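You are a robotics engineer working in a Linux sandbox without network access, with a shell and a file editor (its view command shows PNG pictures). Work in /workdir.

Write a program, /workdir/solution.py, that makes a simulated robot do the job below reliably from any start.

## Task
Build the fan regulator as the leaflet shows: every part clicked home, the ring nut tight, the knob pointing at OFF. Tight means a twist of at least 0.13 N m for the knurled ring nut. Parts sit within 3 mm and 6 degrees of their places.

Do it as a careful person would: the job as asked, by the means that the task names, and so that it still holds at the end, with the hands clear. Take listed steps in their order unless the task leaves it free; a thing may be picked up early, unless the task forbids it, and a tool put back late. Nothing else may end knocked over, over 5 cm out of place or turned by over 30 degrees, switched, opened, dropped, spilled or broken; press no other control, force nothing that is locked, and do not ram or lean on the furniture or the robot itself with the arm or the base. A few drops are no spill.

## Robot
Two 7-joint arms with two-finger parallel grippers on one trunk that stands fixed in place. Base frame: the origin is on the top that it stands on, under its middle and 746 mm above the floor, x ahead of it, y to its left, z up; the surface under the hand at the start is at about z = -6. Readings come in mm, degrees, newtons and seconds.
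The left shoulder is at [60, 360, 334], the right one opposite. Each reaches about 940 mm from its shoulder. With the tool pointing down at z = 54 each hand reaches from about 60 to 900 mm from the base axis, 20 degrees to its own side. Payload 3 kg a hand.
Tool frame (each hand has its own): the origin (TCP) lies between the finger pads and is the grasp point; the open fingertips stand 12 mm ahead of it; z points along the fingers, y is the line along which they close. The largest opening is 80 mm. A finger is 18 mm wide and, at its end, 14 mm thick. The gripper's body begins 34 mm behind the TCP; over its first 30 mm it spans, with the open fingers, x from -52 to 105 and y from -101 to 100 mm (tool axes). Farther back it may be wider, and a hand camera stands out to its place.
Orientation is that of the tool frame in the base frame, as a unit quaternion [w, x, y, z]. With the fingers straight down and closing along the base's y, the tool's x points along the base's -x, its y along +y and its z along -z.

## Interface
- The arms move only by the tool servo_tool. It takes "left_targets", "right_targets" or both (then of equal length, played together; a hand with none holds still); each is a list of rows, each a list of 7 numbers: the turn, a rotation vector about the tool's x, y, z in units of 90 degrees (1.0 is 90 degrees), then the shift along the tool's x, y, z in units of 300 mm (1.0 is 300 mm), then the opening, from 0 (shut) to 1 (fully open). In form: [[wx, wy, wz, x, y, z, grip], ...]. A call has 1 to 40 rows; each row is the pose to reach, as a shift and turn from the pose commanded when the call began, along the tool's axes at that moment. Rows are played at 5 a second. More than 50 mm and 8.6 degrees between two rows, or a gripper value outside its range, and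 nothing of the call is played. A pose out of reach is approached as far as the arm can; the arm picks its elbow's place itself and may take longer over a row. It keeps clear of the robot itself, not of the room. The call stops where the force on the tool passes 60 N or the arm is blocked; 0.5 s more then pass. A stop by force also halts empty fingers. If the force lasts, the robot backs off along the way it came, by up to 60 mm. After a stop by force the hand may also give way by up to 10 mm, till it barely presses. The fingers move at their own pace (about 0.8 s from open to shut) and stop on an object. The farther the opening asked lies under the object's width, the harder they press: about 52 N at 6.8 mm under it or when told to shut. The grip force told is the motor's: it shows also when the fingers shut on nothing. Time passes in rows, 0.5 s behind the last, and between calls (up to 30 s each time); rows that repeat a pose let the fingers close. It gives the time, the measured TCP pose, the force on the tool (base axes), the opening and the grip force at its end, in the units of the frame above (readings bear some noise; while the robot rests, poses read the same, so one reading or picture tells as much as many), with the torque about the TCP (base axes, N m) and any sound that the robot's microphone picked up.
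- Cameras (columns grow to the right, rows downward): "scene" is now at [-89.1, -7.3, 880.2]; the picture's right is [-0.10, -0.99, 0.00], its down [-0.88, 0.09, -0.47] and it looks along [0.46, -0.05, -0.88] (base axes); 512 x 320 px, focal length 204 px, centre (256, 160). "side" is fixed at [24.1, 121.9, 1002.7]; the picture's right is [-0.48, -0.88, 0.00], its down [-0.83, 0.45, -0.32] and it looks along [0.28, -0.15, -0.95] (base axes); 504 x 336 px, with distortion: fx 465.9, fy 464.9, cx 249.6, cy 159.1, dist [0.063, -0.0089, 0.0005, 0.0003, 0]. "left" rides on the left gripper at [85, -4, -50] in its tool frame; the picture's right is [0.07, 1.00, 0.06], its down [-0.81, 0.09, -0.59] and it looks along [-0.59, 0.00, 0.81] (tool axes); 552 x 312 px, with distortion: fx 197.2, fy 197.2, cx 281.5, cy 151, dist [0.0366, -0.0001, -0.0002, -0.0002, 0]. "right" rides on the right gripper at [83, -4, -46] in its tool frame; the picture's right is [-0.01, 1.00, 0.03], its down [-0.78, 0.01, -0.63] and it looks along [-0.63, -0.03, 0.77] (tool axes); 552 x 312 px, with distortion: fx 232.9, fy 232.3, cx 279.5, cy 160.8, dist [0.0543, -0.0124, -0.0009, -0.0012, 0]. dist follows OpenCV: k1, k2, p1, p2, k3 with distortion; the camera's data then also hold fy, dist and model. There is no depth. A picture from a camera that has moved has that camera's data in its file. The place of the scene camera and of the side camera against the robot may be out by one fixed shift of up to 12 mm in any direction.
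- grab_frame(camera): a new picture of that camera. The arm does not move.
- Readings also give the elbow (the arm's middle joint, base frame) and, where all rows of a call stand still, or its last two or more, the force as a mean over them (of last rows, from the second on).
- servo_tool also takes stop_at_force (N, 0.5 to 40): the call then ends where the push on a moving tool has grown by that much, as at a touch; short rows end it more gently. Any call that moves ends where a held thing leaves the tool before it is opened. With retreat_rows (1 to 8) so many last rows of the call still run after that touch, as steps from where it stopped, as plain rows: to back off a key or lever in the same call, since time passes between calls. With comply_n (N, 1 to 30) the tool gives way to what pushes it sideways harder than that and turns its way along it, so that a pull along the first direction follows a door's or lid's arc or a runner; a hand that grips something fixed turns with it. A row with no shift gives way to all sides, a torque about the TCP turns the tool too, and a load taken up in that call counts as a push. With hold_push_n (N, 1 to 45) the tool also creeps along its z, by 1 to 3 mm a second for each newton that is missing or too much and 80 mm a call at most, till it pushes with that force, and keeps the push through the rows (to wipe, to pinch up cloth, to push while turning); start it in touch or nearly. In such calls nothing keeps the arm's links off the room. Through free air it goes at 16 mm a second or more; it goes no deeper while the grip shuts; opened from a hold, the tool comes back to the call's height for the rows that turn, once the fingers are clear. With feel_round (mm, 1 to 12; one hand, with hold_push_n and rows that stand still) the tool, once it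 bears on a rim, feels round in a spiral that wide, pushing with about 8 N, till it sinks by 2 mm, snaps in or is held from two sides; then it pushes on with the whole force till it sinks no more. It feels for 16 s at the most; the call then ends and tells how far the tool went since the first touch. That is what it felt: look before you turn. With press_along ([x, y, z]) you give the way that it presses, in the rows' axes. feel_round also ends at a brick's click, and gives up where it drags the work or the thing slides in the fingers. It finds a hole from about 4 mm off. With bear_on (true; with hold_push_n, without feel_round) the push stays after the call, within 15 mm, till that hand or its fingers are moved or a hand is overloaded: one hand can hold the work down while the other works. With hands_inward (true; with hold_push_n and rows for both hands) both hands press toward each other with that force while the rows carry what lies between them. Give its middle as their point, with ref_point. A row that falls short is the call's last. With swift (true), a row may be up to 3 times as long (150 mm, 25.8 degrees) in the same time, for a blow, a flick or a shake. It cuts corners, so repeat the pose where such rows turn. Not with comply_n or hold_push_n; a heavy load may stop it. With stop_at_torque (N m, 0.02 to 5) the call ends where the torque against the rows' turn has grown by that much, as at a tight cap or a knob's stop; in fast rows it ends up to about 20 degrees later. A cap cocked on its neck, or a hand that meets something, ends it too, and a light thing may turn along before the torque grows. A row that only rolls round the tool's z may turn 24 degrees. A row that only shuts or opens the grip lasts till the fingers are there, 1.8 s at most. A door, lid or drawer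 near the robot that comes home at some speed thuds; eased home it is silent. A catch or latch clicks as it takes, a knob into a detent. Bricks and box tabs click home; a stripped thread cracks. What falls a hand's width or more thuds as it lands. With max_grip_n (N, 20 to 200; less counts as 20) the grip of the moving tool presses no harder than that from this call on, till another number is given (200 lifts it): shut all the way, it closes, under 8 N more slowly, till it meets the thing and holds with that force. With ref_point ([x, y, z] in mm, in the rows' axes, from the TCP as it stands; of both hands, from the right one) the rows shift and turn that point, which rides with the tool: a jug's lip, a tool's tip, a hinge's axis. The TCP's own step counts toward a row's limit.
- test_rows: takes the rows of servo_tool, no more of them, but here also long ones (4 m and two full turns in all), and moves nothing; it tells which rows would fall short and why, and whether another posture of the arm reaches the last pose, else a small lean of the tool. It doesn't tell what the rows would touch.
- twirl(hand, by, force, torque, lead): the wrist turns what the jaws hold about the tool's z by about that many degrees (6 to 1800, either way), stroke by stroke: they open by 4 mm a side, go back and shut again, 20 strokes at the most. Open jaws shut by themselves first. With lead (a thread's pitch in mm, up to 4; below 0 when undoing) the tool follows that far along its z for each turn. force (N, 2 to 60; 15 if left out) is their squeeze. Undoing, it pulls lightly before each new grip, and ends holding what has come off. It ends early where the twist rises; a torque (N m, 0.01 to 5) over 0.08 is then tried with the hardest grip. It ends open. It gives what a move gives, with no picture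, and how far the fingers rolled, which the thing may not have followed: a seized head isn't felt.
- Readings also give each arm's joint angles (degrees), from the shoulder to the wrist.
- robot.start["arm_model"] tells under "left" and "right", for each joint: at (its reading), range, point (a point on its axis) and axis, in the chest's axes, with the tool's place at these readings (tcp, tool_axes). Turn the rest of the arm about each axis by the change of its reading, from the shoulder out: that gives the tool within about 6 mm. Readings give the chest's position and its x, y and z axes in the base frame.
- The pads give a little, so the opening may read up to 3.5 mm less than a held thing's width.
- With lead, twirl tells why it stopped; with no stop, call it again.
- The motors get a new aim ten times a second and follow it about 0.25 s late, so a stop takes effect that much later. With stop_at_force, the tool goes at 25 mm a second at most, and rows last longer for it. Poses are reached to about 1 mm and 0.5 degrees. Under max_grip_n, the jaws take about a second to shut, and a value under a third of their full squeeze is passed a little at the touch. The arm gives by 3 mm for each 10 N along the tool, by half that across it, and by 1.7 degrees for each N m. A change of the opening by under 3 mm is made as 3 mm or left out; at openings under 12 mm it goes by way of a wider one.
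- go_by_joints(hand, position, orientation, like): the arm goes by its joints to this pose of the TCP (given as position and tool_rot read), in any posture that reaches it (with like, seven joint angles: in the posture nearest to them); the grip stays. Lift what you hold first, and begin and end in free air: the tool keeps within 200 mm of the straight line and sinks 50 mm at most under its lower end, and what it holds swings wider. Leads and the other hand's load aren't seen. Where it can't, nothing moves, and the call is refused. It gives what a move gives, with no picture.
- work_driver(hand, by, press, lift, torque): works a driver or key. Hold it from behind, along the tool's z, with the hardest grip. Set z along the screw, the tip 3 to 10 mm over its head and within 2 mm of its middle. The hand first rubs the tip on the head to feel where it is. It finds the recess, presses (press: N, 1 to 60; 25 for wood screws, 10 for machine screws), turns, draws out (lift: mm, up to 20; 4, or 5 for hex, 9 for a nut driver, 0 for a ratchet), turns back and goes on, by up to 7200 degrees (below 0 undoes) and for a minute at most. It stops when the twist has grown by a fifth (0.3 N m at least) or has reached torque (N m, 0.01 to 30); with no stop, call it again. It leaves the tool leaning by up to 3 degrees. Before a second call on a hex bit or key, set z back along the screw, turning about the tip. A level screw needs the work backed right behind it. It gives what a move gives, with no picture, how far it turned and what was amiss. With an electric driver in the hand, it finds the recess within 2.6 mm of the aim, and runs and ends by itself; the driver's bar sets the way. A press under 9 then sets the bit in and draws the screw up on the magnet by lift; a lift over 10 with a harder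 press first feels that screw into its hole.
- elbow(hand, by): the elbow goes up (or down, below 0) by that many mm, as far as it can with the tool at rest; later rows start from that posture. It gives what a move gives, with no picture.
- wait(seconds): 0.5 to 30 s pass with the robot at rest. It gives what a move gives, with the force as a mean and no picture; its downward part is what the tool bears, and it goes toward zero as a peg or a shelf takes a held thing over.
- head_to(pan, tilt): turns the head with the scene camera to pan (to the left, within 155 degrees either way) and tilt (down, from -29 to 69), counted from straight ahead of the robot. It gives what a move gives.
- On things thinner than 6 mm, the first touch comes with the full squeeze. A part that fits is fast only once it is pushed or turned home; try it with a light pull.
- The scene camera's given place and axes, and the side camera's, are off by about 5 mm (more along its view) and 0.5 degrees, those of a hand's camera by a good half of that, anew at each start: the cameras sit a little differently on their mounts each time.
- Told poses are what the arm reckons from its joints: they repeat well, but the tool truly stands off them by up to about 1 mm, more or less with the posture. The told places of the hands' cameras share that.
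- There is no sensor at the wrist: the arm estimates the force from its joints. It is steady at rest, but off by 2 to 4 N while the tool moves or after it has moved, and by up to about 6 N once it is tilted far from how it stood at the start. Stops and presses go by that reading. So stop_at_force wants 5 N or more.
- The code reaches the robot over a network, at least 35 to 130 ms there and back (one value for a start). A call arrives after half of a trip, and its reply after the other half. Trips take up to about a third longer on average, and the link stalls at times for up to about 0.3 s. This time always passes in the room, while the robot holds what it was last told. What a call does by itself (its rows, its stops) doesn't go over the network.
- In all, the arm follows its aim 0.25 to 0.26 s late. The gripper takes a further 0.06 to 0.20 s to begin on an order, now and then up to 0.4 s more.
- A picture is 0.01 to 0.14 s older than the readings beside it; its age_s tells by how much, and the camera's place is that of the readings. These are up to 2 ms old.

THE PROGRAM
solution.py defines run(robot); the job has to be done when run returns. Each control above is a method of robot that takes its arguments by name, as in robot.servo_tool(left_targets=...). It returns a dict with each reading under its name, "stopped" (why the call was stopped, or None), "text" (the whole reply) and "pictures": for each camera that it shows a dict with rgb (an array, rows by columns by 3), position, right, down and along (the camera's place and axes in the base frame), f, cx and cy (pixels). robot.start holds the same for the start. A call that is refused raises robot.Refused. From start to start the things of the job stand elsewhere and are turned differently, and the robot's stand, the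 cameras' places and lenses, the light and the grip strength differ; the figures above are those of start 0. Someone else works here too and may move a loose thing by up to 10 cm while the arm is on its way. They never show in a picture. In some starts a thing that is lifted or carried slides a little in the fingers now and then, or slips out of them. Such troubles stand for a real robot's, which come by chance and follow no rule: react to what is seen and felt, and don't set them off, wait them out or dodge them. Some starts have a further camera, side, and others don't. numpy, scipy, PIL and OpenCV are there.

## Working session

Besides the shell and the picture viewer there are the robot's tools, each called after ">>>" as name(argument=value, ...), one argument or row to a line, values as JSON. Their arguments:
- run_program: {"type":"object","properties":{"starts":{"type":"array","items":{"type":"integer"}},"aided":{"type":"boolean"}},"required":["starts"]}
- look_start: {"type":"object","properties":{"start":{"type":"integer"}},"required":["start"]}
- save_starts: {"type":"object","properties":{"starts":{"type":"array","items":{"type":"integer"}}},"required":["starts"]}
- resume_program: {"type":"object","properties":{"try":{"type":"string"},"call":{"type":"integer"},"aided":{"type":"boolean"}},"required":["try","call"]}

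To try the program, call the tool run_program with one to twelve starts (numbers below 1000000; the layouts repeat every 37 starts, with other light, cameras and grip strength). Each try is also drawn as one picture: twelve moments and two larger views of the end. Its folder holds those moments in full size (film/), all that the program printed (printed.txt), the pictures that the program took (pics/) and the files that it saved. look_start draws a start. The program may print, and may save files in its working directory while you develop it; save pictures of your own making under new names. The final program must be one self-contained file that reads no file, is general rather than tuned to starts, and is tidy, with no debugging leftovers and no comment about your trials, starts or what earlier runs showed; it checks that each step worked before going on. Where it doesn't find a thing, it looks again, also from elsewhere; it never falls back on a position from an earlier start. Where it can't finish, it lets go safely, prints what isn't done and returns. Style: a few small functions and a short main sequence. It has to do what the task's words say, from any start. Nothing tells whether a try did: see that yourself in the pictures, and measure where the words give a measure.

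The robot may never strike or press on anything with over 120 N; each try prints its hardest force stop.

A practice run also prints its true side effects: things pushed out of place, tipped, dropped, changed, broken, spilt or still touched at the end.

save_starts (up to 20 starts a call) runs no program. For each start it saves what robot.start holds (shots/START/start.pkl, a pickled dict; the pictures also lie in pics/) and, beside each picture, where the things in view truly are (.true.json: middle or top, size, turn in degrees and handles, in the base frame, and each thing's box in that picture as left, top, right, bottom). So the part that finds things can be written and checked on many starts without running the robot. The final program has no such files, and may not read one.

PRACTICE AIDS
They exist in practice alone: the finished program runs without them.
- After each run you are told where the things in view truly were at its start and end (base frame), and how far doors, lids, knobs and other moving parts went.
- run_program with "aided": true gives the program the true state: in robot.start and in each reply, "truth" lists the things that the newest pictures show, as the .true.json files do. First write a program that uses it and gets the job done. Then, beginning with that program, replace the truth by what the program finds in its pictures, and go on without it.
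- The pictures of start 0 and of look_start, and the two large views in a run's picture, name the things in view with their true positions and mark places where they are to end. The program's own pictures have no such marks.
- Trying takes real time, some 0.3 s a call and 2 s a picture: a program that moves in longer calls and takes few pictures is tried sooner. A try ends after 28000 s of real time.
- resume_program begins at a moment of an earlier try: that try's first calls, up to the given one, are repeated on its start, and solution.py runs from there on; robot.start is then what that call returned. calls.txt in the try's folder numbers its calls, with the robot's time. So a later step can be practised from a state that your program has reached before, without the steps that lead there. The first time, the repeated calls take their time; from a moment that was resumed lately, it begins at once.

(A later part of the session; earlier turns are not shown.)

```bash
cd /workdir/dev && wc -l *.py && cat mkd.sh && cat a_core.py b_fit.py
```

```text
   279 a_core.py
   229 b_fit.py
    32 c1.py
    12 c10.py
    19 c11.py
    20 c12.py
    12 c13.py
    17 c2.py
    13 c3.py
    10 c4.py
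    14 c5.py
    10 c6.py
    41 c7.py
    15 c8.py
    30 c9.py
    90 c_kit.py
   128 d_move.py
    13 data.py
    43 dbg.py
   231 e_see.py
   145 f_plan.py
     5 fake.py
   134 g_bench.py
   251 h_work.py
    38 lib0.py
    30 meas.py
    10 mont.py
    41 p1.py
     9 p2.py
    12 p3.py
    12 p4.py
     6 p5.py
    16 p6.py
    11 p7.py
    11 p8.py
    34 smoke.py
    10 tru.py
    35 util.py
     5 v1.py
     6 v2.py
  2079 total
#!/bin/bash
cd /workdir/dev; cat a_core.py b_fit.py c_kit.py d_move.py e_see.py f_plan.py g_bench.py h_work.py dbg.py > /workdir/solution.py; python -m pyflakes /workdir/solution.py 2>/dev/null
"""Builds the fan regulator as its leaflet shows.

The hands' cameras find each part by its colour and measure it by fitting its shape to
several pictures. Parts that lie on a side are stood up on the mat, then each is set in its
place and pressed home. Lengths are in mm, angles in degrees, poses are 4 x 4 matrices.
"""
import collections
import copy
import functools
import itertools

import cv2
import numpy as np
from scipy.spatial.transform import Rotation

X, Y, Z = np.eye(3)
log = print  # DEBUG


class Failed(Exception):
    """A step did not work."""


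def best(options):
    """Of pairs of a score and an option, the option that scores highest."""
    return max(options, key=lambda pair: pair[0])[1]


# ---------------------------------------------------------------- geometry

def shift(*offset):
    pose = np.eye(4)
    pose[:3, 3] = offset[0] if len(offset) == 1 else offset
    return pose


def turn(rotvec):
    pose = np.eye(4)
    pose[:3, :3] = cv2.Rodrigues(np.radians(np.asarray(rotvec, float)))[0]
    return pose


def rotvec_of(pose):
    return Rotation.from_matrix(pose[:3, :3]).as_rotvec(degrees=True)


def placed(pose, position):
    """The pose's orientation at another position."""
    return shift(np.asarray(position) - pose[:3, 3]) @ pose


def apply(pose, points):
    return np.asarray(points) @ pose[:3, :3].T + pose[:3, 3]


inv = np.linalg.inv
norm = np.linalg.norm


def unit(v):
    return v / (norm(v, axis=-1, keepdims=True) + 1e-12)


def wrap(angle, about=0.0):
    return (angle - about + 180.0) % 360.0 - 180.0 + about


def bearing(v):
    return np.degrees(np.arctan2(v[1], v[0]))


def angle_between(a, b):
    return np.degrees(np.arccos(np.clip(unit(a) @ unit(b), -1, 1)))


def swing(a, b):
    """The shortest turn that takes direction a to b, as a rotation vector."""
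    return unit(np.cross(a, b)) * angle_between(a, b)


def are_near(a, b, mm, degrees):
    return norm(a[:3, 3] - b[:3, 3]) < mm and norm(rotvec_of(inv(a) @ b)) < degrees


def hand_pose(position, yaw, tilt=0.0):
    """Fingers down, the camera looking along yaw; a positive tilt raises the camera."""
    return shift(position) @ turn(yaw * Z) @ turn((tilt + 180) * Y)


def line(start, goal, step=40.0):
    """Poses from start to goal, close enough together to be rows."""
    way, spin = goal[:3, 3] - start[:3, 3], rotvec_of(inv(start) @ goal)
    count = int(max(norm(way) / step, norm(spin) / 7.5)) + 1
    return [shift(way * t) @ start @ turn(spin * t) for t in np.linspace(0, 1, count + 1)[1:]]


def through(start, waypoints):
    return [pose for a, b in zip([start] + waypoints, waypoints) for pose in line(a, b)]


# ---------------------------------------------------------------- arms

class View:
    """A picture of a hand's camera, with the tool's pose at that moment."""

    def __init__(self, picture, tool, arm):
        self.tool, self.arm, self.width = tool, arm, arm.width
        self.rgb = np.asarray(picture["rgb"], np.float32)
        self.focal = np.array([picture["f"], picture.get("fy", picture["f"])])
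        self.centre = np.array([picture["cx"], picture["cy"]]) - 0.5
        self.dist = np.asarray(picture.get("dist", np.zeros(5)), float)

    @property
    def camera(self):
        return self.tool @ self.arm.mount

    def project(self, points):
        local = apply(inv(self.camera), points)
        depth = np.maximum(local[..., 2], 1.0)
        x, y = np.clip(local[..., 0] / depth, -2, 2), np.clip(local[..., 1] / depth, -1.2, 1.2)
        k1, k2, p1, p2, k3 = self.dist
        r2 = np.minimum(x * x + y * y, 1.3 * np.sum((self.centre / self.focal) ** 2))
        radial = 1 + r2 * (k1 + r2 * (k2 + r2 * k3))
        bent = [x * radial + 2 * p1 * x * y + p2 * (r2 + 2 * x * x),
                y * radial + 2 * p2 * x * y + p1 * (r2 + 2 * y * y)]
        return np.stack(bent, -1) * self.focal + self.centre

    def rays(self, pixels):
        flat = (np.asarray(pixels, float).reshape(-1, 1, 2) - self.centre) / self.focal
        flat = cv2.undistortPoints(flat, np.eye(3), self.dist)[:, 0]
        return unit(np.c_[flat, np.ones(len(flat))]) @ self.camera[:3, :3].T

    def on_plane(self, pixels, height):
        rays, eye = self.rays(pixels), self.camera[:3, 3]
        return eye + rays * ((height - eye[2]) / np.minimum(rays[:, 2:], -1e-3))


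def camera_pose(picture):
    pose = shift(picture["position"])
    pose[:3, :3] = np.array([picture["right"], picture["down"], picture["along"]]).T
    return pose


class Arm:
    EASY_JOINTS = np.array([[-100, -45, -1, 60, -60, 10, -175], [100, 60, 1, 160, 60, 140, 85]])
    LAST_JOINTS = np.array([[-150, -70, -2, 32, -115, -25, -203], [150, 90, 2, 173, 115, 170, 113]])

    def __init__(self, robot, side):
        self.robot, self.side = robot, side
        self.sign = 1 if side == "left" else -1
        model, chest = robot.start["arm_model"][side], robot.start["chest position"]
        self.links = list(zip(np.add(model["point"], chest), np.array(model["axis"]), model["at"]))
        self.shoulder = self.links[0][0]
        self.opening, self.load, self.heard = 80.0, None, ""
        self.note(robot.start)
        self.first_pose = self.pose
        self.mount = self.told_mount = inv(self.pose) @ camera_pose(robot.start["pictures"][side])

    def note(self, reply):
        w, x, y, z = reply[self.side + "_tool_rot"]
        self.pose = shift(reply[self.side + "_position"])
        self.pose[:3, :3] = Rotation.from_quat([x, y, z, w]).as_matrix()
        self.width = reply[self.side + "_width"]
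        self.force = np.array(reply[self.side + "_contact_force"])
        self.joints = np.array(reply[self.side + "_joint angles"])
        self.elbow = np.array(reply[self.side + "_elbow"])
        self.heard += str(reply.get("heard") or "")
        self.reply = reply  # DEBUG
        return reply

    @property
    def position(self):
        return self.pose[:3, 3]

    @property
    def clicked(self):
        return self.heard.rfind("snap") > self.heard.rfind("pop")

    def look(self):
        reply = self.robot.grab_frame(camera=self.side)
        self.heard += str(reply.get("heard") or "")
        picture = reply["pictures"][self.side]
        return View(picture, camera_pose(picture) @ inv(self.told_mount), self)

    def rows(self, poses):
        rows, spin = [], np.zeros(3)
        for step in inv(self.pose) @ np.array(poses):
            short = rotvec_of(step)
            spin = min(short, short - 360 * unit(short), key=lambda option: norm(option - spin))
            rows.append(np.r_[spin / 90, step[:3, 3] / 300, self.opening / 80].tolist())
        return {self.side + "_targets": rows}

    def play(self, poses, **options):
        """Runs through the poses; tells whether something stopped the arm."""
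        for first in range(0, len(poses), 30):
            batch = line(self.pose, poses[first]) + poses[first + 1:first + 30]
            if self.note(self.robot.servo_tool(**self.rows(batch[:40]), **options))["stopped"]:
                return True
        return False

    def is_at(self, pose, mm, degrees):
        return are_near(self.pose, pose, mm, degrees)

    def move(self, goal, step=40.0, **options):
        return self.play(line(self.pose, goal, step), **options)

    def settle(self, goal):
        """Takes out what is left of the way to the goal."""
        for _ in range(4):
            if not self.is_at(goal, 0.6, 0.5):
                self.move(goal)

    def wait(self):
        self.note(self.robot.wait(seconds=0.5))

    def set_opening(self, opening, **options):
        self.opening = float(np.clip(opening, 0, 80))
        self.play([self.pose], **options)

    def can_follow(self, poses):
        poses = poses[::-(len(poses) // 40 + 1)][::-1]
        try:
            reply = self.robot.test_rows(**self.rows(poses))
        except self.robot.Refused as refusal:
            log("   refused", refusal)  # DEBUG
            return False
        if "fall short" in reply["text"]: log("   short", self.side, poses[-1][:3, 3], self.posture(poses[-1]), len(poses), reply["text"].split("(")[1][:50])  # DEBUG
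        return "fall short" not in reply["text"]

    def raise_elbow(self):
        """The elbow creeps sideways as the wrist turns; this keeps it up and off the walls."""
        out = apply(self.pose, -150 * Z) - self.shoulder
        if abs(self.joints[2]) > 35 or abs(unit(np.cross(out, Z)) @ (self.elbow - self.shoulder)) > 110:
            self.note(self.robot.elbow(hand=self.side, by=150))

    def forward(self, joints):
        """The tool's pose at these joint angles, and how it moves with each of them."""
        pose, points, axes = np.eye(4), [], []
        for (point, axis, first), angle in zip(self.links, joints):
            points.append(apply(pose, point))
            axes.append(pose[:3, :3] @ axis)
            pose = pose @ shift(point) @ turn((angle - first) * axis) @ shift(-point)
        pose = pose @ self.first_pose
        return pose, np.c_[np.radians(np.cross(axes, pose[:3, 3] - points)), axes].T

    def posture(self, pose):
        """The joint angles that reach the pose with the elbow up, or None."""
        heading = bearing(apply(pose, -150 * Z) - self.shoulder)
        yaw = bearing(-(turn(swing(pose[:3, 2], -Z)) @ pose)[:3, 0])
        joints = np.array([-self.sign * heading, 25, 0, 120, 0, 45, self.sign * (yaw - heading)])
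        for _ in range(14):
            reached, slopes = self.forward(joints)
            error = np.r_[pose[:3, 3] - reached[:3, 3], rotvec_of(pose @ inv(reached))]
            if norm(error) < 0.3:
                return np.r_[joints[:6], wrap(joints[6], -45)]
            slopes[:, 2] = 0
            step = np.linalg.solve(slopes.T @ slopes + 1e-3 * np.eye(7), slopes.T @ error)
            joints = joints + step * min(1, 30 / abs(step).max())
        return None

    def strain(self, pose):
        """Zero for an easy pose, about one at a joint's limit, infinite beyond."""
        joints = self.posture(pose)
        if joints is None:
            return np.inf
        used = np.maximum((joints - self.EASY_JOINTS) / (self.LAST_JOINTS - self.EASY_JOINTS), 0)
        return np.sum(used ** 2) if used.max() < 1 else np.inf

    def sweep(self, start, goal):
        """Poses from start to goal with the joints turning evenly, so that none runs into a limit."""
        first, last = self.posture(start), self.posture(goal)
        if first is None or last is None:
            return line(start, goal)
        fine = [self.forward(joints)[0] for joints in np.linspace(first, last, int(abs(last - first).max() / 1.5) + 2)]
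        poses = [start]
        for pose, beyond in zip(fine, fine[1:]):
            if len(line(poses[-1], beyond)) > 1:
                poses.append(pose)
        return poses[1:] + [goal]

# ---------------------------------------------------------------- shapes

def outline(width, depth, radius=0.0, x=0.0, y=0.0):
    """The corners of a rectangle with rounded corners, anticlockwise."""
    steps = np.linspace(0, 90, 7 if radius > 5 else 4) if radius else np.zeros(1)
    steps = steps[:-1] if 2 * radius == width else steps
    corners = []
    for quarter, signs in enumerate([(1, 1), (-1, 1), (-1, -1), (1, -1)]):
        arc = np.radians(90 * quarter + steps)
        middle = np.multiply(signs, [width / 2 - radius, depth / 2 - radius]) + [x, y]
        corners.append(middle + radius * np.c_[np.cos(arc), np.sin(arc)])
    return np.vstack(corners)


def circle(diameter, x=0.0, y=0.0):
    return outline(diameter, diameter, diameter / 2, x, y)


def ring(corners, height):
    return np.c_[corners, np.full(len(corners), height)]


def rim_edges(corners, face, sides, spacing):
    """Edge samples round a rim: point, direction, both faces' normals, whether it is sharp."""
    steps = np.roll(corners, -1, 0) - corners
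    run = np.r_[0, np.cumsum(norm(steps, axis=1))]
    count = max(int(run[-1] / spacing), 8)
    for along in (np.arange(count) + 0.5) * run[-1] / count:
        i = np.searchsorted(run, along) - 1
        if len(corners) > 4 or min(along - run[i], run[i + 1] - along) > 0.8:
            yield np.r_[corners[i] + unit(steps[i]) * (along - run[i]), unit(steps[i]), face, sides[i], 1]


def upright_edges(lower, upper, sides, spacing):
    count = int(norm(upper[0] - lower[0]) / spacing)
    for (i, rise), k in itertools.product(enumerate(upper - lower), range(count)):
        yield np.r_[lower[i] + rise * (k + 0.5) / count, unit(rise), sides[i - 1], sides[i], len(lower) == 4]


class Shape:
    """Upright convex solids (outline, bottom, top, optional taper) and lines (outline, height) on top faces."""

    def __init__(self, solids, lines=(), spacing=1.5):
        self.edges, self.hulls, self.corners = [], [], []
        for solid in solids:
            self.add(spacing, *solid)
        for corners, height in lines:
            self.edges += rim_edges(ring(corners, height), Z, [Z] * len(corners), spacing)
        self.edges = np.array(self.edges)
        self.low, self.high = np.vstack(self.corners).min(0), np.vstack(self.corners).max(0)

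    def add(self, spacing, corners, bottom, top, taper=1.0):
        lower, upper = ring(corners, bottom), ring(taper * corners, top)
        sides = unit(np.cross(np.roll(lower, -1, 0) - lower, upper - lower))
        self.edges += [*rim_edges(upper, Z, sides, spacing), *rim_edges(lower, -Z, sides, spacing),
                       *upright_edges(lower, upper, sides, spacing)]
        self.hulls.append((np.vstack([sides, Z, -Z]), np.r_[np.sum(sides * lower, 1), top, -bottom]))
        self.corners.append(np.vstack([lower, upper]))

    def distance(self, points):
        """Roughly how far each point is outside the shape."""
        return np.min([(points @ normals.T - offsets).max(-1) for normals, offsets in self.hulls], 0)

    def hides(self, eye, points, margin):
        """Which points the shape, grown by the margin, hides from the eye."""
        hidden = np.zeros(len(points), bool)
        for normals, offsets in self.hulls:
            rate = (points - eye) @ normals.T + 1e-9
            reach = (offsets + margin - normals @ eye) / rate
            hidden |= np.where(rate < 0, reach, 0).max(1) < np.where(rate > 0, reach, 1).min(1)
        return hidden

    def seen_edges(self, eye):
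        """The edge samples that show from the eye, and which of them lie on the silhouette."""
        points, sight = self.edges[:, :3], unit(eye - self.edges[:, :3])
        first, second = (np.sum(sight * self.edges[:, k:k + 3], 1) for k in (6, 9))
        outer = (first > 0) != (second > 0)
        seen = outer | (np.minimum(first, second) > 0.2) & (self.edges[:, 12] > 0)
        seen[seen] = ~self.hides(eye, points[seen], -0.1)
        return self.edges[seen], outer[seen]


class Thing:
    """A shape at a pose and a scale."""

    def __init__(self, shape, pose, scale=1.0):
        self.shape, self.pose, self.scale = shape, pose, scale

    def at(self, pose):
        return Thing(self.shape, pose, self.scale)

    def like(self, shape):
        return Thing(shape, self.pose, self.scale)

    @property
    def position(self):
        return self.pose[:3, 3]

    def outer(self, points):
        return apply(self.pose, np.multiply(points, self.scale))

    def inner(self, points):
        return apply(inv(self.pose), points) / self.scale

    def frame(self, *offset):
        """The pose at a point of the shape."""
        return placed(self.pose, self.outer(np.hstack(offset)))

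    def corners(self):
        return self.outer(np.vstack(self.shape.corners))

    def distance(self, points):
        return self.shape.distance(self.inner(points)) * self.scale

    def hides(self, eye, points, margin=1.0):
        return self.shape.hides(self.inner(eye), self.inner(points), margin)


FINGER = Shape([(outline(18, 14, y=7), -6, 12), (outline(20, 13, y=14), -16, -6),
                (outline(21, 18, y=18), -36, -16)], spacing=3)


def fingers(tool, width):
    return [Thing(FINGER, tool @ turn(flip * Z) @ shift(width / 2 * Y)) for flip in (0, 180)]


# ---------------------------------------------------------------- fitting shapes to pictures

def sample(image, pixels):
    flat = np.asarray(pixels, np.float32).reshape(-1, pixels.shape[-2], 2)
    values = cv2.remap(image, flat, None, cv2.INTER_LINEAR, borderMode=cv2.BORDER_REPLICATE)
    return values.reshape(pixels.shape[:-1] + image.shape[2:])


def in_sight(view, points, others=()):
    """Which points are in the picture and not behind the fingers or other things."""
    pixels = view.project(points)
    seen = np.all((pixels > 4) & (pixels < np.array(view.rgb.shape[1::-1]) - 5), 1)
    for thing in [*fingers(view.tool, view.width), *others]:
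        seen[seen] = ~thing.hides(view.camera[:3, 3], points[seen])
    return seen


def edge_normals(view, thing, edges):
    """Where the edge samples fall in the picture, and the directions across them there."""
    pixels = view.project(thing.outer(edges[:, :3]))
    along = unit(view.project(thing.outer(edges[:, :3] + 0.5 * edges[:, 3:6])) - pixels)
    return pixels, along[:, ::-1] * [1, -1]


def contrast_of(step):
    """The size of a step in colour, a change of hue counting for more than one of brightness."""
    return norm(step - 0.5 * step.mean(-1, keepdims=True), axis=-1)


def slid(view, pixels, normals, reach):
    """The edge samples shifted and enlarged together, within reach, to lie best on the picture's edges."""
    spread = pixels - pixels.mean(0)
    ways = np.stack([0 * pixels + [1, 0], 0 * pixels + [0, 1], spread / max(abs(spread).max(), 8 * reach)], -1)
    amounts = np.array(list(itertools.product(np.linspace(-reach, reach, 11), repeat=3)))
    some = slice(None, None, len(pixels) // 200 + 1)
    places, across = pixels[some] + np.moveaxis(ways[some] @ amounts.T, -1, 0), normals[some] * max(reach / 7, 1)
    step = sample(view.rgb, places + across) - sample(view.rgb, places - across)
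    return pixels + ways @ amounts[np.argmax(np.sqrt(contrast_of(step)).sum(1))]


def match_edges(view, thing, reach, others):
    """For each edge sample in sight: its point, the picture's edge within reach of it, its normal and contrast."""
    edges, _ = thing.shape.seen_edges(thing.inner(view.camera[:3, 3]))
    edges = edges[in_sight(view, thing.outer(edges[:, :3]), others)]
    pixels, normals = edge_normals(view, thing, edges)
    if not len(edges):
        return edges[:, :3], pixels, normals, np.zeros(0)
    if reach > 4:
        pixels, reach = slid(view, pixels, normals, reach), 2.5
    offsets = np.arange(-reach - 1.25, reach + 1.26, 0.25)
    lines = pixels[:, None] + offsets[:, None] * normals[:, None]
    beside = (normals[:, ::-1] * [1, -1])[:, None]
    profile = sum(sample(view.rgb, lines + k * beside) for k in (-1, 0, 1)) / 3
    contrast, offsets = cv2.GaussianBlur(contrast_of(profile[:, 6:] - profile[:, :-6]), (5, 1), 1.2), offsets[3:-3]
    before, middle, after = contrast[:, :-2], contrast[:, 1:-1], contrast[:, 2:]
    peaks = np.where((middle >= before) & (middle > after), middle, 0)
    best = np.arange(len(edges)), np.argmax(peaks * np.exp(-(offsets[1:-1] / reach) ** 2), 1)
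    fine = (after[best] - before[best]) / np.maximum(2 * middle[best] - before[best] - after[best], 1e-3)
    offset = offsets[1:-1][best[1]] + 0.125 * np.clip(fine, -1, 1)
    return edges[:, :3], pixels + offset[:, None] * normals, normals, peaks[best]


def nudged(pose, change):
    """The pose shifted and turned about its own origin, both along the outer axes."""
    return placed(turn(change[3:6]) @ pose, pose[:3, 3] + change[:3])


def fit(thing, views, slack, reaches=(4, 3, 2, 1.5, 1.5), others=()):
    """Moves a thing onto its edges in the views; gives it and the share of its edges that were found.

    The slack tells how far each of these may be off: position (3), turn (3), and optionally
    scale (1) and the camera's position (3) and turn (3) on the hand, which is then corrected.
    """
    slack = np.r_[slack, np.zeros(13 - len(slack))]
    arm, mount, state = views[0].arm, views[0].arm.mount, np.zeros(13)

    def changed(state):
        change = state * slack
        arm.mount = nudged(mount, change[7:])
        return Thing(thing.shape, nudged(thing.pose, change), thing.scale + change[6])

    def misses(state):
        moved = changed(state)
        return np.concatenate([np.sum((view.project(moved.outer(points)) - found) * normals, 1)
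                               for view, (points, found, normals, _) in zip(views, matches)])

    for reach in reaches:
        moved = changed(state)
        matches = [match_edges(view, moved, reach, others) for view in views]
        trust = np.clip(np.concatenate([match[3] for match in matches]) / 12, 0, 1) ** 2
        miss = misses(state)
        slopes = np.stack([(misses(state + 0.01 * axis) - miss) / 0.01 if free else 0 * miss
                           for axis, free in zip(np.eye(13), slack)], 1)
        step = np.zeros(13)
        for _ in range(6):
            weighted = slopes.T * trust / (1 + ((miss + slopes @ step) / (0.3 * reach)) ** 2)
            step = -np.linalg.solve(weighted @ slopes + np.eye(13), weighted @ miss + state)
        state = state + step
    found = np.sqrt(trust) * np.exp(-(misses(state) / 0.8) ** 2)
    fit.debug = misses(state), trust, matches  # DEBUG
    return changed(state), found.sum() / max(len(found), 20)
```

```bash
cd /workdir/dev && cat c_kit.py d_move.py
```

```text
# ---------------------------------------------------------------- the kit
# Sizes are nominal; the kit's true scale is measured. The nest's frame has its origin on the
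# mat under the base's middle, x along the base to the robot's right and y toward the leaflet.

class Part:
    """A part of the kit.

    The seat is its place in the nest's frame, and free is how much of its foot the fingers
    must leave free there. Its outline looks the same after each of the turns; its marks
    (middle, half breadth, half length) then tell which way round it is.
    """

    def __init__(self, name, colours, shape, seat, free, turns=(), marks=(), lead=12):
        self.name, self.colours, self.shape, self.free, self.lead = name, colours, shape, free, lead
        self.seat, self.marks = np.array(seat, float), np.array(marks)
        self.round = len(shape.corners[0]) == 48
        self.size = np.ptp(shape.corners[0], axis=0)
        self.small = self.size.max() < 40
        self.middle = self.size[2] / 2 * Z
        self.turns = np.array([shift(self.middle) @ pose @ shift(-self.middle) for pose in turns])


def spins(count):
    return [turn(360 * k / count * Z) for k in range(count)]


def block(name, colour, size, x, marks=None):
    """A block for a pocket of the board. Unless it has other marks, labels lie near its top."""
    width, depth, height = size
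    labels = [((side * width / 2, 0, height - 5), 3.2 * Z, -6 * side * Y) for side in (1, -1)]
    return Part(name, [colour], Shape([(outline(width, depth), 0, height)], spacing=1.2),
                (x, 0, 14), 7.5, FLIPS, marks or labels)


FLIPS = [np.eye(4), turn(180 * X)]

# A colour: hue and how far off it may be, least and most saturation, least and most lightness.
ANY = (-9, 9)
GREEN, BLUE = (170, 40, 0.2, 9, *ANY), (245, 30, 0.33, 9, *ANY)
YELLOW, BRASS = (80, 17, 0.5, 9, -0.6, 9), (77, 15, 0.45, 9, *ANY)
RED, BROWN, MAROON = (25, 29, 0.4, 9, *ANY), (42, 25, 0.22, 1.2, -9, 0.4), (15, 30, 0.12, 0.9, -9, 0.4)
WHITE, BLACK = (0, 180, 0, 0.42, -0.1, 9), (0, 180, 0, 0.28, -9, 0.2)

POCKETS = [(-45, 10, 22), (-27, 12, 27), (0, 26, 30), (24, 8, 18), (36.5, 9, 32), (50, 10, 20)]
BOARD = Part("circuit board", [GREEN], Shape(
    [(outline(116, 48, 2), 0, 6)],
    [(outline(w + 0.3, d + 0.3, x=x), 6) for x, w, d in POCKETS] + [(circle(4, x, 19), 6) for x in (-50, 50)],
    spacing=2), (0, 0, 12), 0.6, spins(2), [((x, 19, 6), 3 * Y, -4 * X) for x in (-50, 50)])
SWITCH = Part("rotary switch", [BROWN, BRASS], Shape(
    [(outline(26, 30), 0, 18), (circle(9), 18, 37), (circle(6), 37, 51)]), (0, 0, 14), 7.5)
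LARGE = block("large capacitor", YELLOW, (12, 27, 19), -27)
MEDIUM = block("medium capacitor", BLUE, (10, 22, 17), -45)
SMALL = block("small capacitor", RED, (8, 18, 15), 24)
RESISTOR = block("ceramic resistor", WHITE, (9, 32, 16), 36.5)
TERMINAL = block("terminal block", GREEN, (10, 20, 15), 50, [(15.3 * Z, 3.2 * X, 7 * Y)])
COVER = Part("cover", [WHITE], Shape(
    [(outline(128, 58, 4), 0, 30), (circle(3.5, -20, -20), 30, 33)], [(circle(10.5), 30)],
    spacing=2), (0, 0, 8), 16, spins(2), [((-20, -20, 31), 5 * X, 4 * Y)], lead=33)
DIAL = Part("dial plate", [MAROON], Shape(
    [(outline(54, 54, 5), 0, 4)], [(circle(10), 4), (circle(4, -20, -20), 4)]),
    (0, 0, 38), 0.5, spins(4), [((0, 20.5, 4), 4 * Y, -7 * X), ((-20, -20, 4), 3 * X, 3 * Y)], lead=32)
NUT = Part("ring nut", [BRASS], Shape([(circle(23.6), 0, 7)], [(circle(10), 6.8)], spacing=1.2), 
           (0, 0, 42), 1.2, lead=28)
KNOB = Part("knob", [BLACK], Shape([(circle(30), 0, 18, 0.94)], [(outline(2.4, 11.6, y=7.1), 18.2)]),
            (0, 0, 52.7), 2, [flip @ spin for flip in FLIPS for spin in spins(48)], [((0, 7.2, 18.2), 3.6 * X, 4 * Y)], lead=17)
PARTS = [BOARD, SWITCH, SMALL, MEDIUM, LARGE, TERMINAL, RESISTOR, COVER, DIAL, NUT, KNOB]

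SIDES = list(itertools.product((1, -1), (1, -1)))
NEST = Shape([(outline(128, 58, 4), 0, 8), (outline(120.5, 51.5, 2), 8, 12)]
             + [(circle(3.5, x, 19), 12, 19.3) for x in (-50, 50)]
             + [(outline(32, 9.6, y=35.1 * v), 0, 6.2) for v in (1, -1)]
             + [(outline(9.6, 14.6, x=70.2 * u), 0, 6.2) for u in (1, -1)]
             + [(outline(9.6, 24.5, x=70.2 * u, y=27.65 * v), 0, 6.2) for u, v in SIDES]
             + [(outline(24.6, 9.6, x=62.7 * u, y=35.1 * v), 0, 6.2) for u, v in SIDES], spacing=2.5)
MAT = Shape([(outline(700, 250, y=-10), -12, 0)], spacing=8)
RESTS = Shape([(outline(8, 56, x=x, y=40), 0, 12) for x in (-245, -185)]
              + [(outline(30, 30, x=285, y=52), 0, 12)], spacing=500)
TABLE = Shape([(outline(4000, 4000), -500, -12)], spacing=500)
HEADROOM = Shape([(outline(4000, 4000), -500, 45)], spacing=500)
LEAFLET = Shape([(outline(420, 297, y=148.5), -3, 0)], spacing=8)
LEAFLET_ROOM = Shape([(outline(430, 320, y=148.5), -160, 3)], spacing=500)
LEAFLET_LEAN = 60.0

# The robot's plates and trunk, and the room that it keeps round its arms' feet, in the base frame.
STAND = Shape([(outline(259, 190, x=29.5, y=355 * v), -20, 0) for v in (1, -1)]
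              + [(circle(120), -20, 20), (circle(80), 0, 900)]
              + [(circle(178, 60, 360 * v), 0, 450) for v in (1, -1)]
              + [(circle(198, 60, 360 * v), 40, 85) for v in (1, -1)], spacing=500)

# ---------------------------------------------------------------- moving about

def box_points(low, high, spacing):
    """Points over the surface of a box."""
    axes = [np.linspace(a, b, int(np.ceil((b - a) / spacing)) + 1) for a, b in zip(low, high)]
    points = np.stack(np.meshgrid(*axes), -1).reshape(-1, 3)
    return points[np.any((points == low) | (points == high), 1)]


FINGER_POINTS = np.vstack([box_points(c.min(0), c.max(0), 3.6) for c in FINGER.corners])
BODY_POINTS = np.vstack([box_points([-24, -103, -60], [24, 103, -32], 12),
                         box_points([-34, -103, -100], [34, 103, -70], 30),
                         box_points([-52.5, -20, -80], [-24, 20, -45], 12),
                         *[np.c_[circle(124)[::2], np.full(12, z)] for z in range(-105, -300, -45)]])
CAMERA_POINTS = box_points([-24, -16, -28], [24, 16, 1], 10)


def hand_points(arm, tool, opening):
    return np.vstack([finger.outer(FINGER_POINTS) for finger in fingers(tool, opening)]
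                     + [apply(tool, BODY_POINTS), apply(tool @ arm.mount, CAMERA_POINTS)])


def is_clear(points, obstacles, margin):
    for thing in obstacles:
        local = thing.inner(points)
        near = (local > thing.shape.low - margin) & (local < thing.shape.high + margin)
        near = near[:, 0] & near[:, 1] & near[:, 2]
        if near.any() and thing.shape.distance(local[near]).min() < margin:
            return False
    return True


def raised(pose, height):
    return shift(max(height - pose[2, 3], 0) * Z) @ pose


def routes(arm, goal, obstacles):
    """Clear ways to the goal: up, across and down, the shortest first."""
    hub = hand_pose([370, 200 * arm.sign, 0], -35 * arm.sign)
    for lift, stops in [(0, []), (40, []), (90, []), (90, [hub]), (200, []), (200, [hub]), (330, [hub])]:
        height = min(arm.position[2], goal[2, 3], 150) + lift
        corners = [raised(pose, height) for pose in [arm.pose, *stops, goal]]
        across = [pose for a, b in zip(corners, corners[1:]) for pose in arm.sweep(a, b)]
        if all(is_clear(swept_points(arm, pose), obstacles, 9) for pose in across[:-1]):
            yield through(arm.pose, [corners[0], *across, goal])


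def swept_points(arm, tool):
    points = hand_points(arm, tool, max(arm.width, arm.opening))
    return np.vstack([points, apply(tool, arm.load.outer(arm.load.shape.edges[::3, :3]))]) if arm.load else points


def travel(arm, goal, obstacles, onward=()):
    """Takes the hand to the goal if it can get there and on through the onward poses."""
    for path in itertools.islice(routes(arm, goal, obstacles), 3):
        if arm.can_follow(path + through(goal, list(onward))):
            for first in range(0, len(path), 24):
                arm.raise_elbow()
                if arm.play(path[first:first + 24]):
                    raise Failed("the arm was stopped on its way")
            if arm.is_at(goal, 15, 8) and not arm.is_at(goal, 1.5, 1):
                arm.wait()
                arm.settle(goal)
            if not arm.is_at(goal, 5, 3): log("   travel missed", arm.side, goal[:3, 3], arm.position, arm.joints, arm.reply["stopped"])  # DEBUG
            return arm.is_at(goal, 5, 3)
    return False


PARKED = [0, -32, 0, 100, 0, 112, 0]


def unwind(arm):
    """Brings the arm back to its ordinary posture, high above everything."""
    arm.move(raised(arm.pose, 380))
    log("   UNWIND", arm.side, arm.position, arm.joints)  # DEBUG
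    try:
        arm.note(arm.robot.go_by_joints(hand=arm.side, position=arm.forward(PARKED)[0][:3, 3].tolist(),
                                        orientation=[0, 0, 1, 0], like=PARKED))
    except arm.robot.Refused as refusal:
        raise Failed(f"the {arm.side} arm is stuck") from refusal


def park(arm, obstacles):
    home = arm.forward(PARKED)[0]
    if not arm.is_at(home, 10, 3) and not travel(arm, home, obstacles) or abs(arm.joints[2]) > 50:
        unwind(arm)


Viewpoint = collections.namedtuple("Viewpoint", "cost arm pose sight wrist")


def viewpoints(arm, target, ceiling):
    """Poses above the ceiling from which the hand's camera sees the target."""
    inward = unit(np.cross(target - arm.shoulder, Z))
    points = hand_points(arm, np.eye(4), 80)
    for yaw, lean, tilt in itertools.product(range(0, 360, 30), (0, -20, -40, 20), (0, 25)):
        pose = shift(target) @ turn(lean * inward) @ hand_pose([0, 0, 0], yaw, tilt) @ shift(-arm.mount[:3, 3])
        sight = (pose @ turn(-(34 + tilt / 3) * Y))[:3, 2]
        distance = max((apply(pose, points)[:, 2].min() - ceiling) / sight[2], 135)
        pose = shift(-distance * sight) @ pose
        strain = arm.strain(pose) if distance < 240 and sight[2] < -0.55 else np.inf
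        if strain < 1.5:
            yield Viewpoint(strain + (abs(lean) + tilt + distance) / 100, arm, pose, sight, arm.posture(pose)[6])


def look_around(bench, arms, target, count=3):
    """Pictures of the target from different sides."""
    obstacles, views, taken = bench.obstacles(), [], []
    tall = [thing for thing in obstacles if thing.distance(target) > 8]
    options = [option for arm in arms for option in viewpoints(arm, target, bench.ceiling(target))
               if not any(thing.hides(target - 150 * option.sight, np.array([target]), 5)[0] for thing in tall)
               and is_clear(hand_points(arm, option.pose, 80), obstacles, 10)]

    def cost(option):
        likeness = sum(max(1 - angle_between(option.sight, sight) / 50, 0) for sight in taken)
        return option.cost + 2.5 * likeness + abs(option.wrist - option.arm.joints[6]) / 600 + 2 * (option.arm is not bench.active)

    for _ in range(min(len(options), 25)):
        options.sort(key=cost)
        option = options.pop(0)
        option.arm.opening = 80
        if bench.go(option.arm, option.pose):
            views.append(option.arm.look())
            taken.append(option.sight)
        if len(views) == count:
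            break
    return views
```

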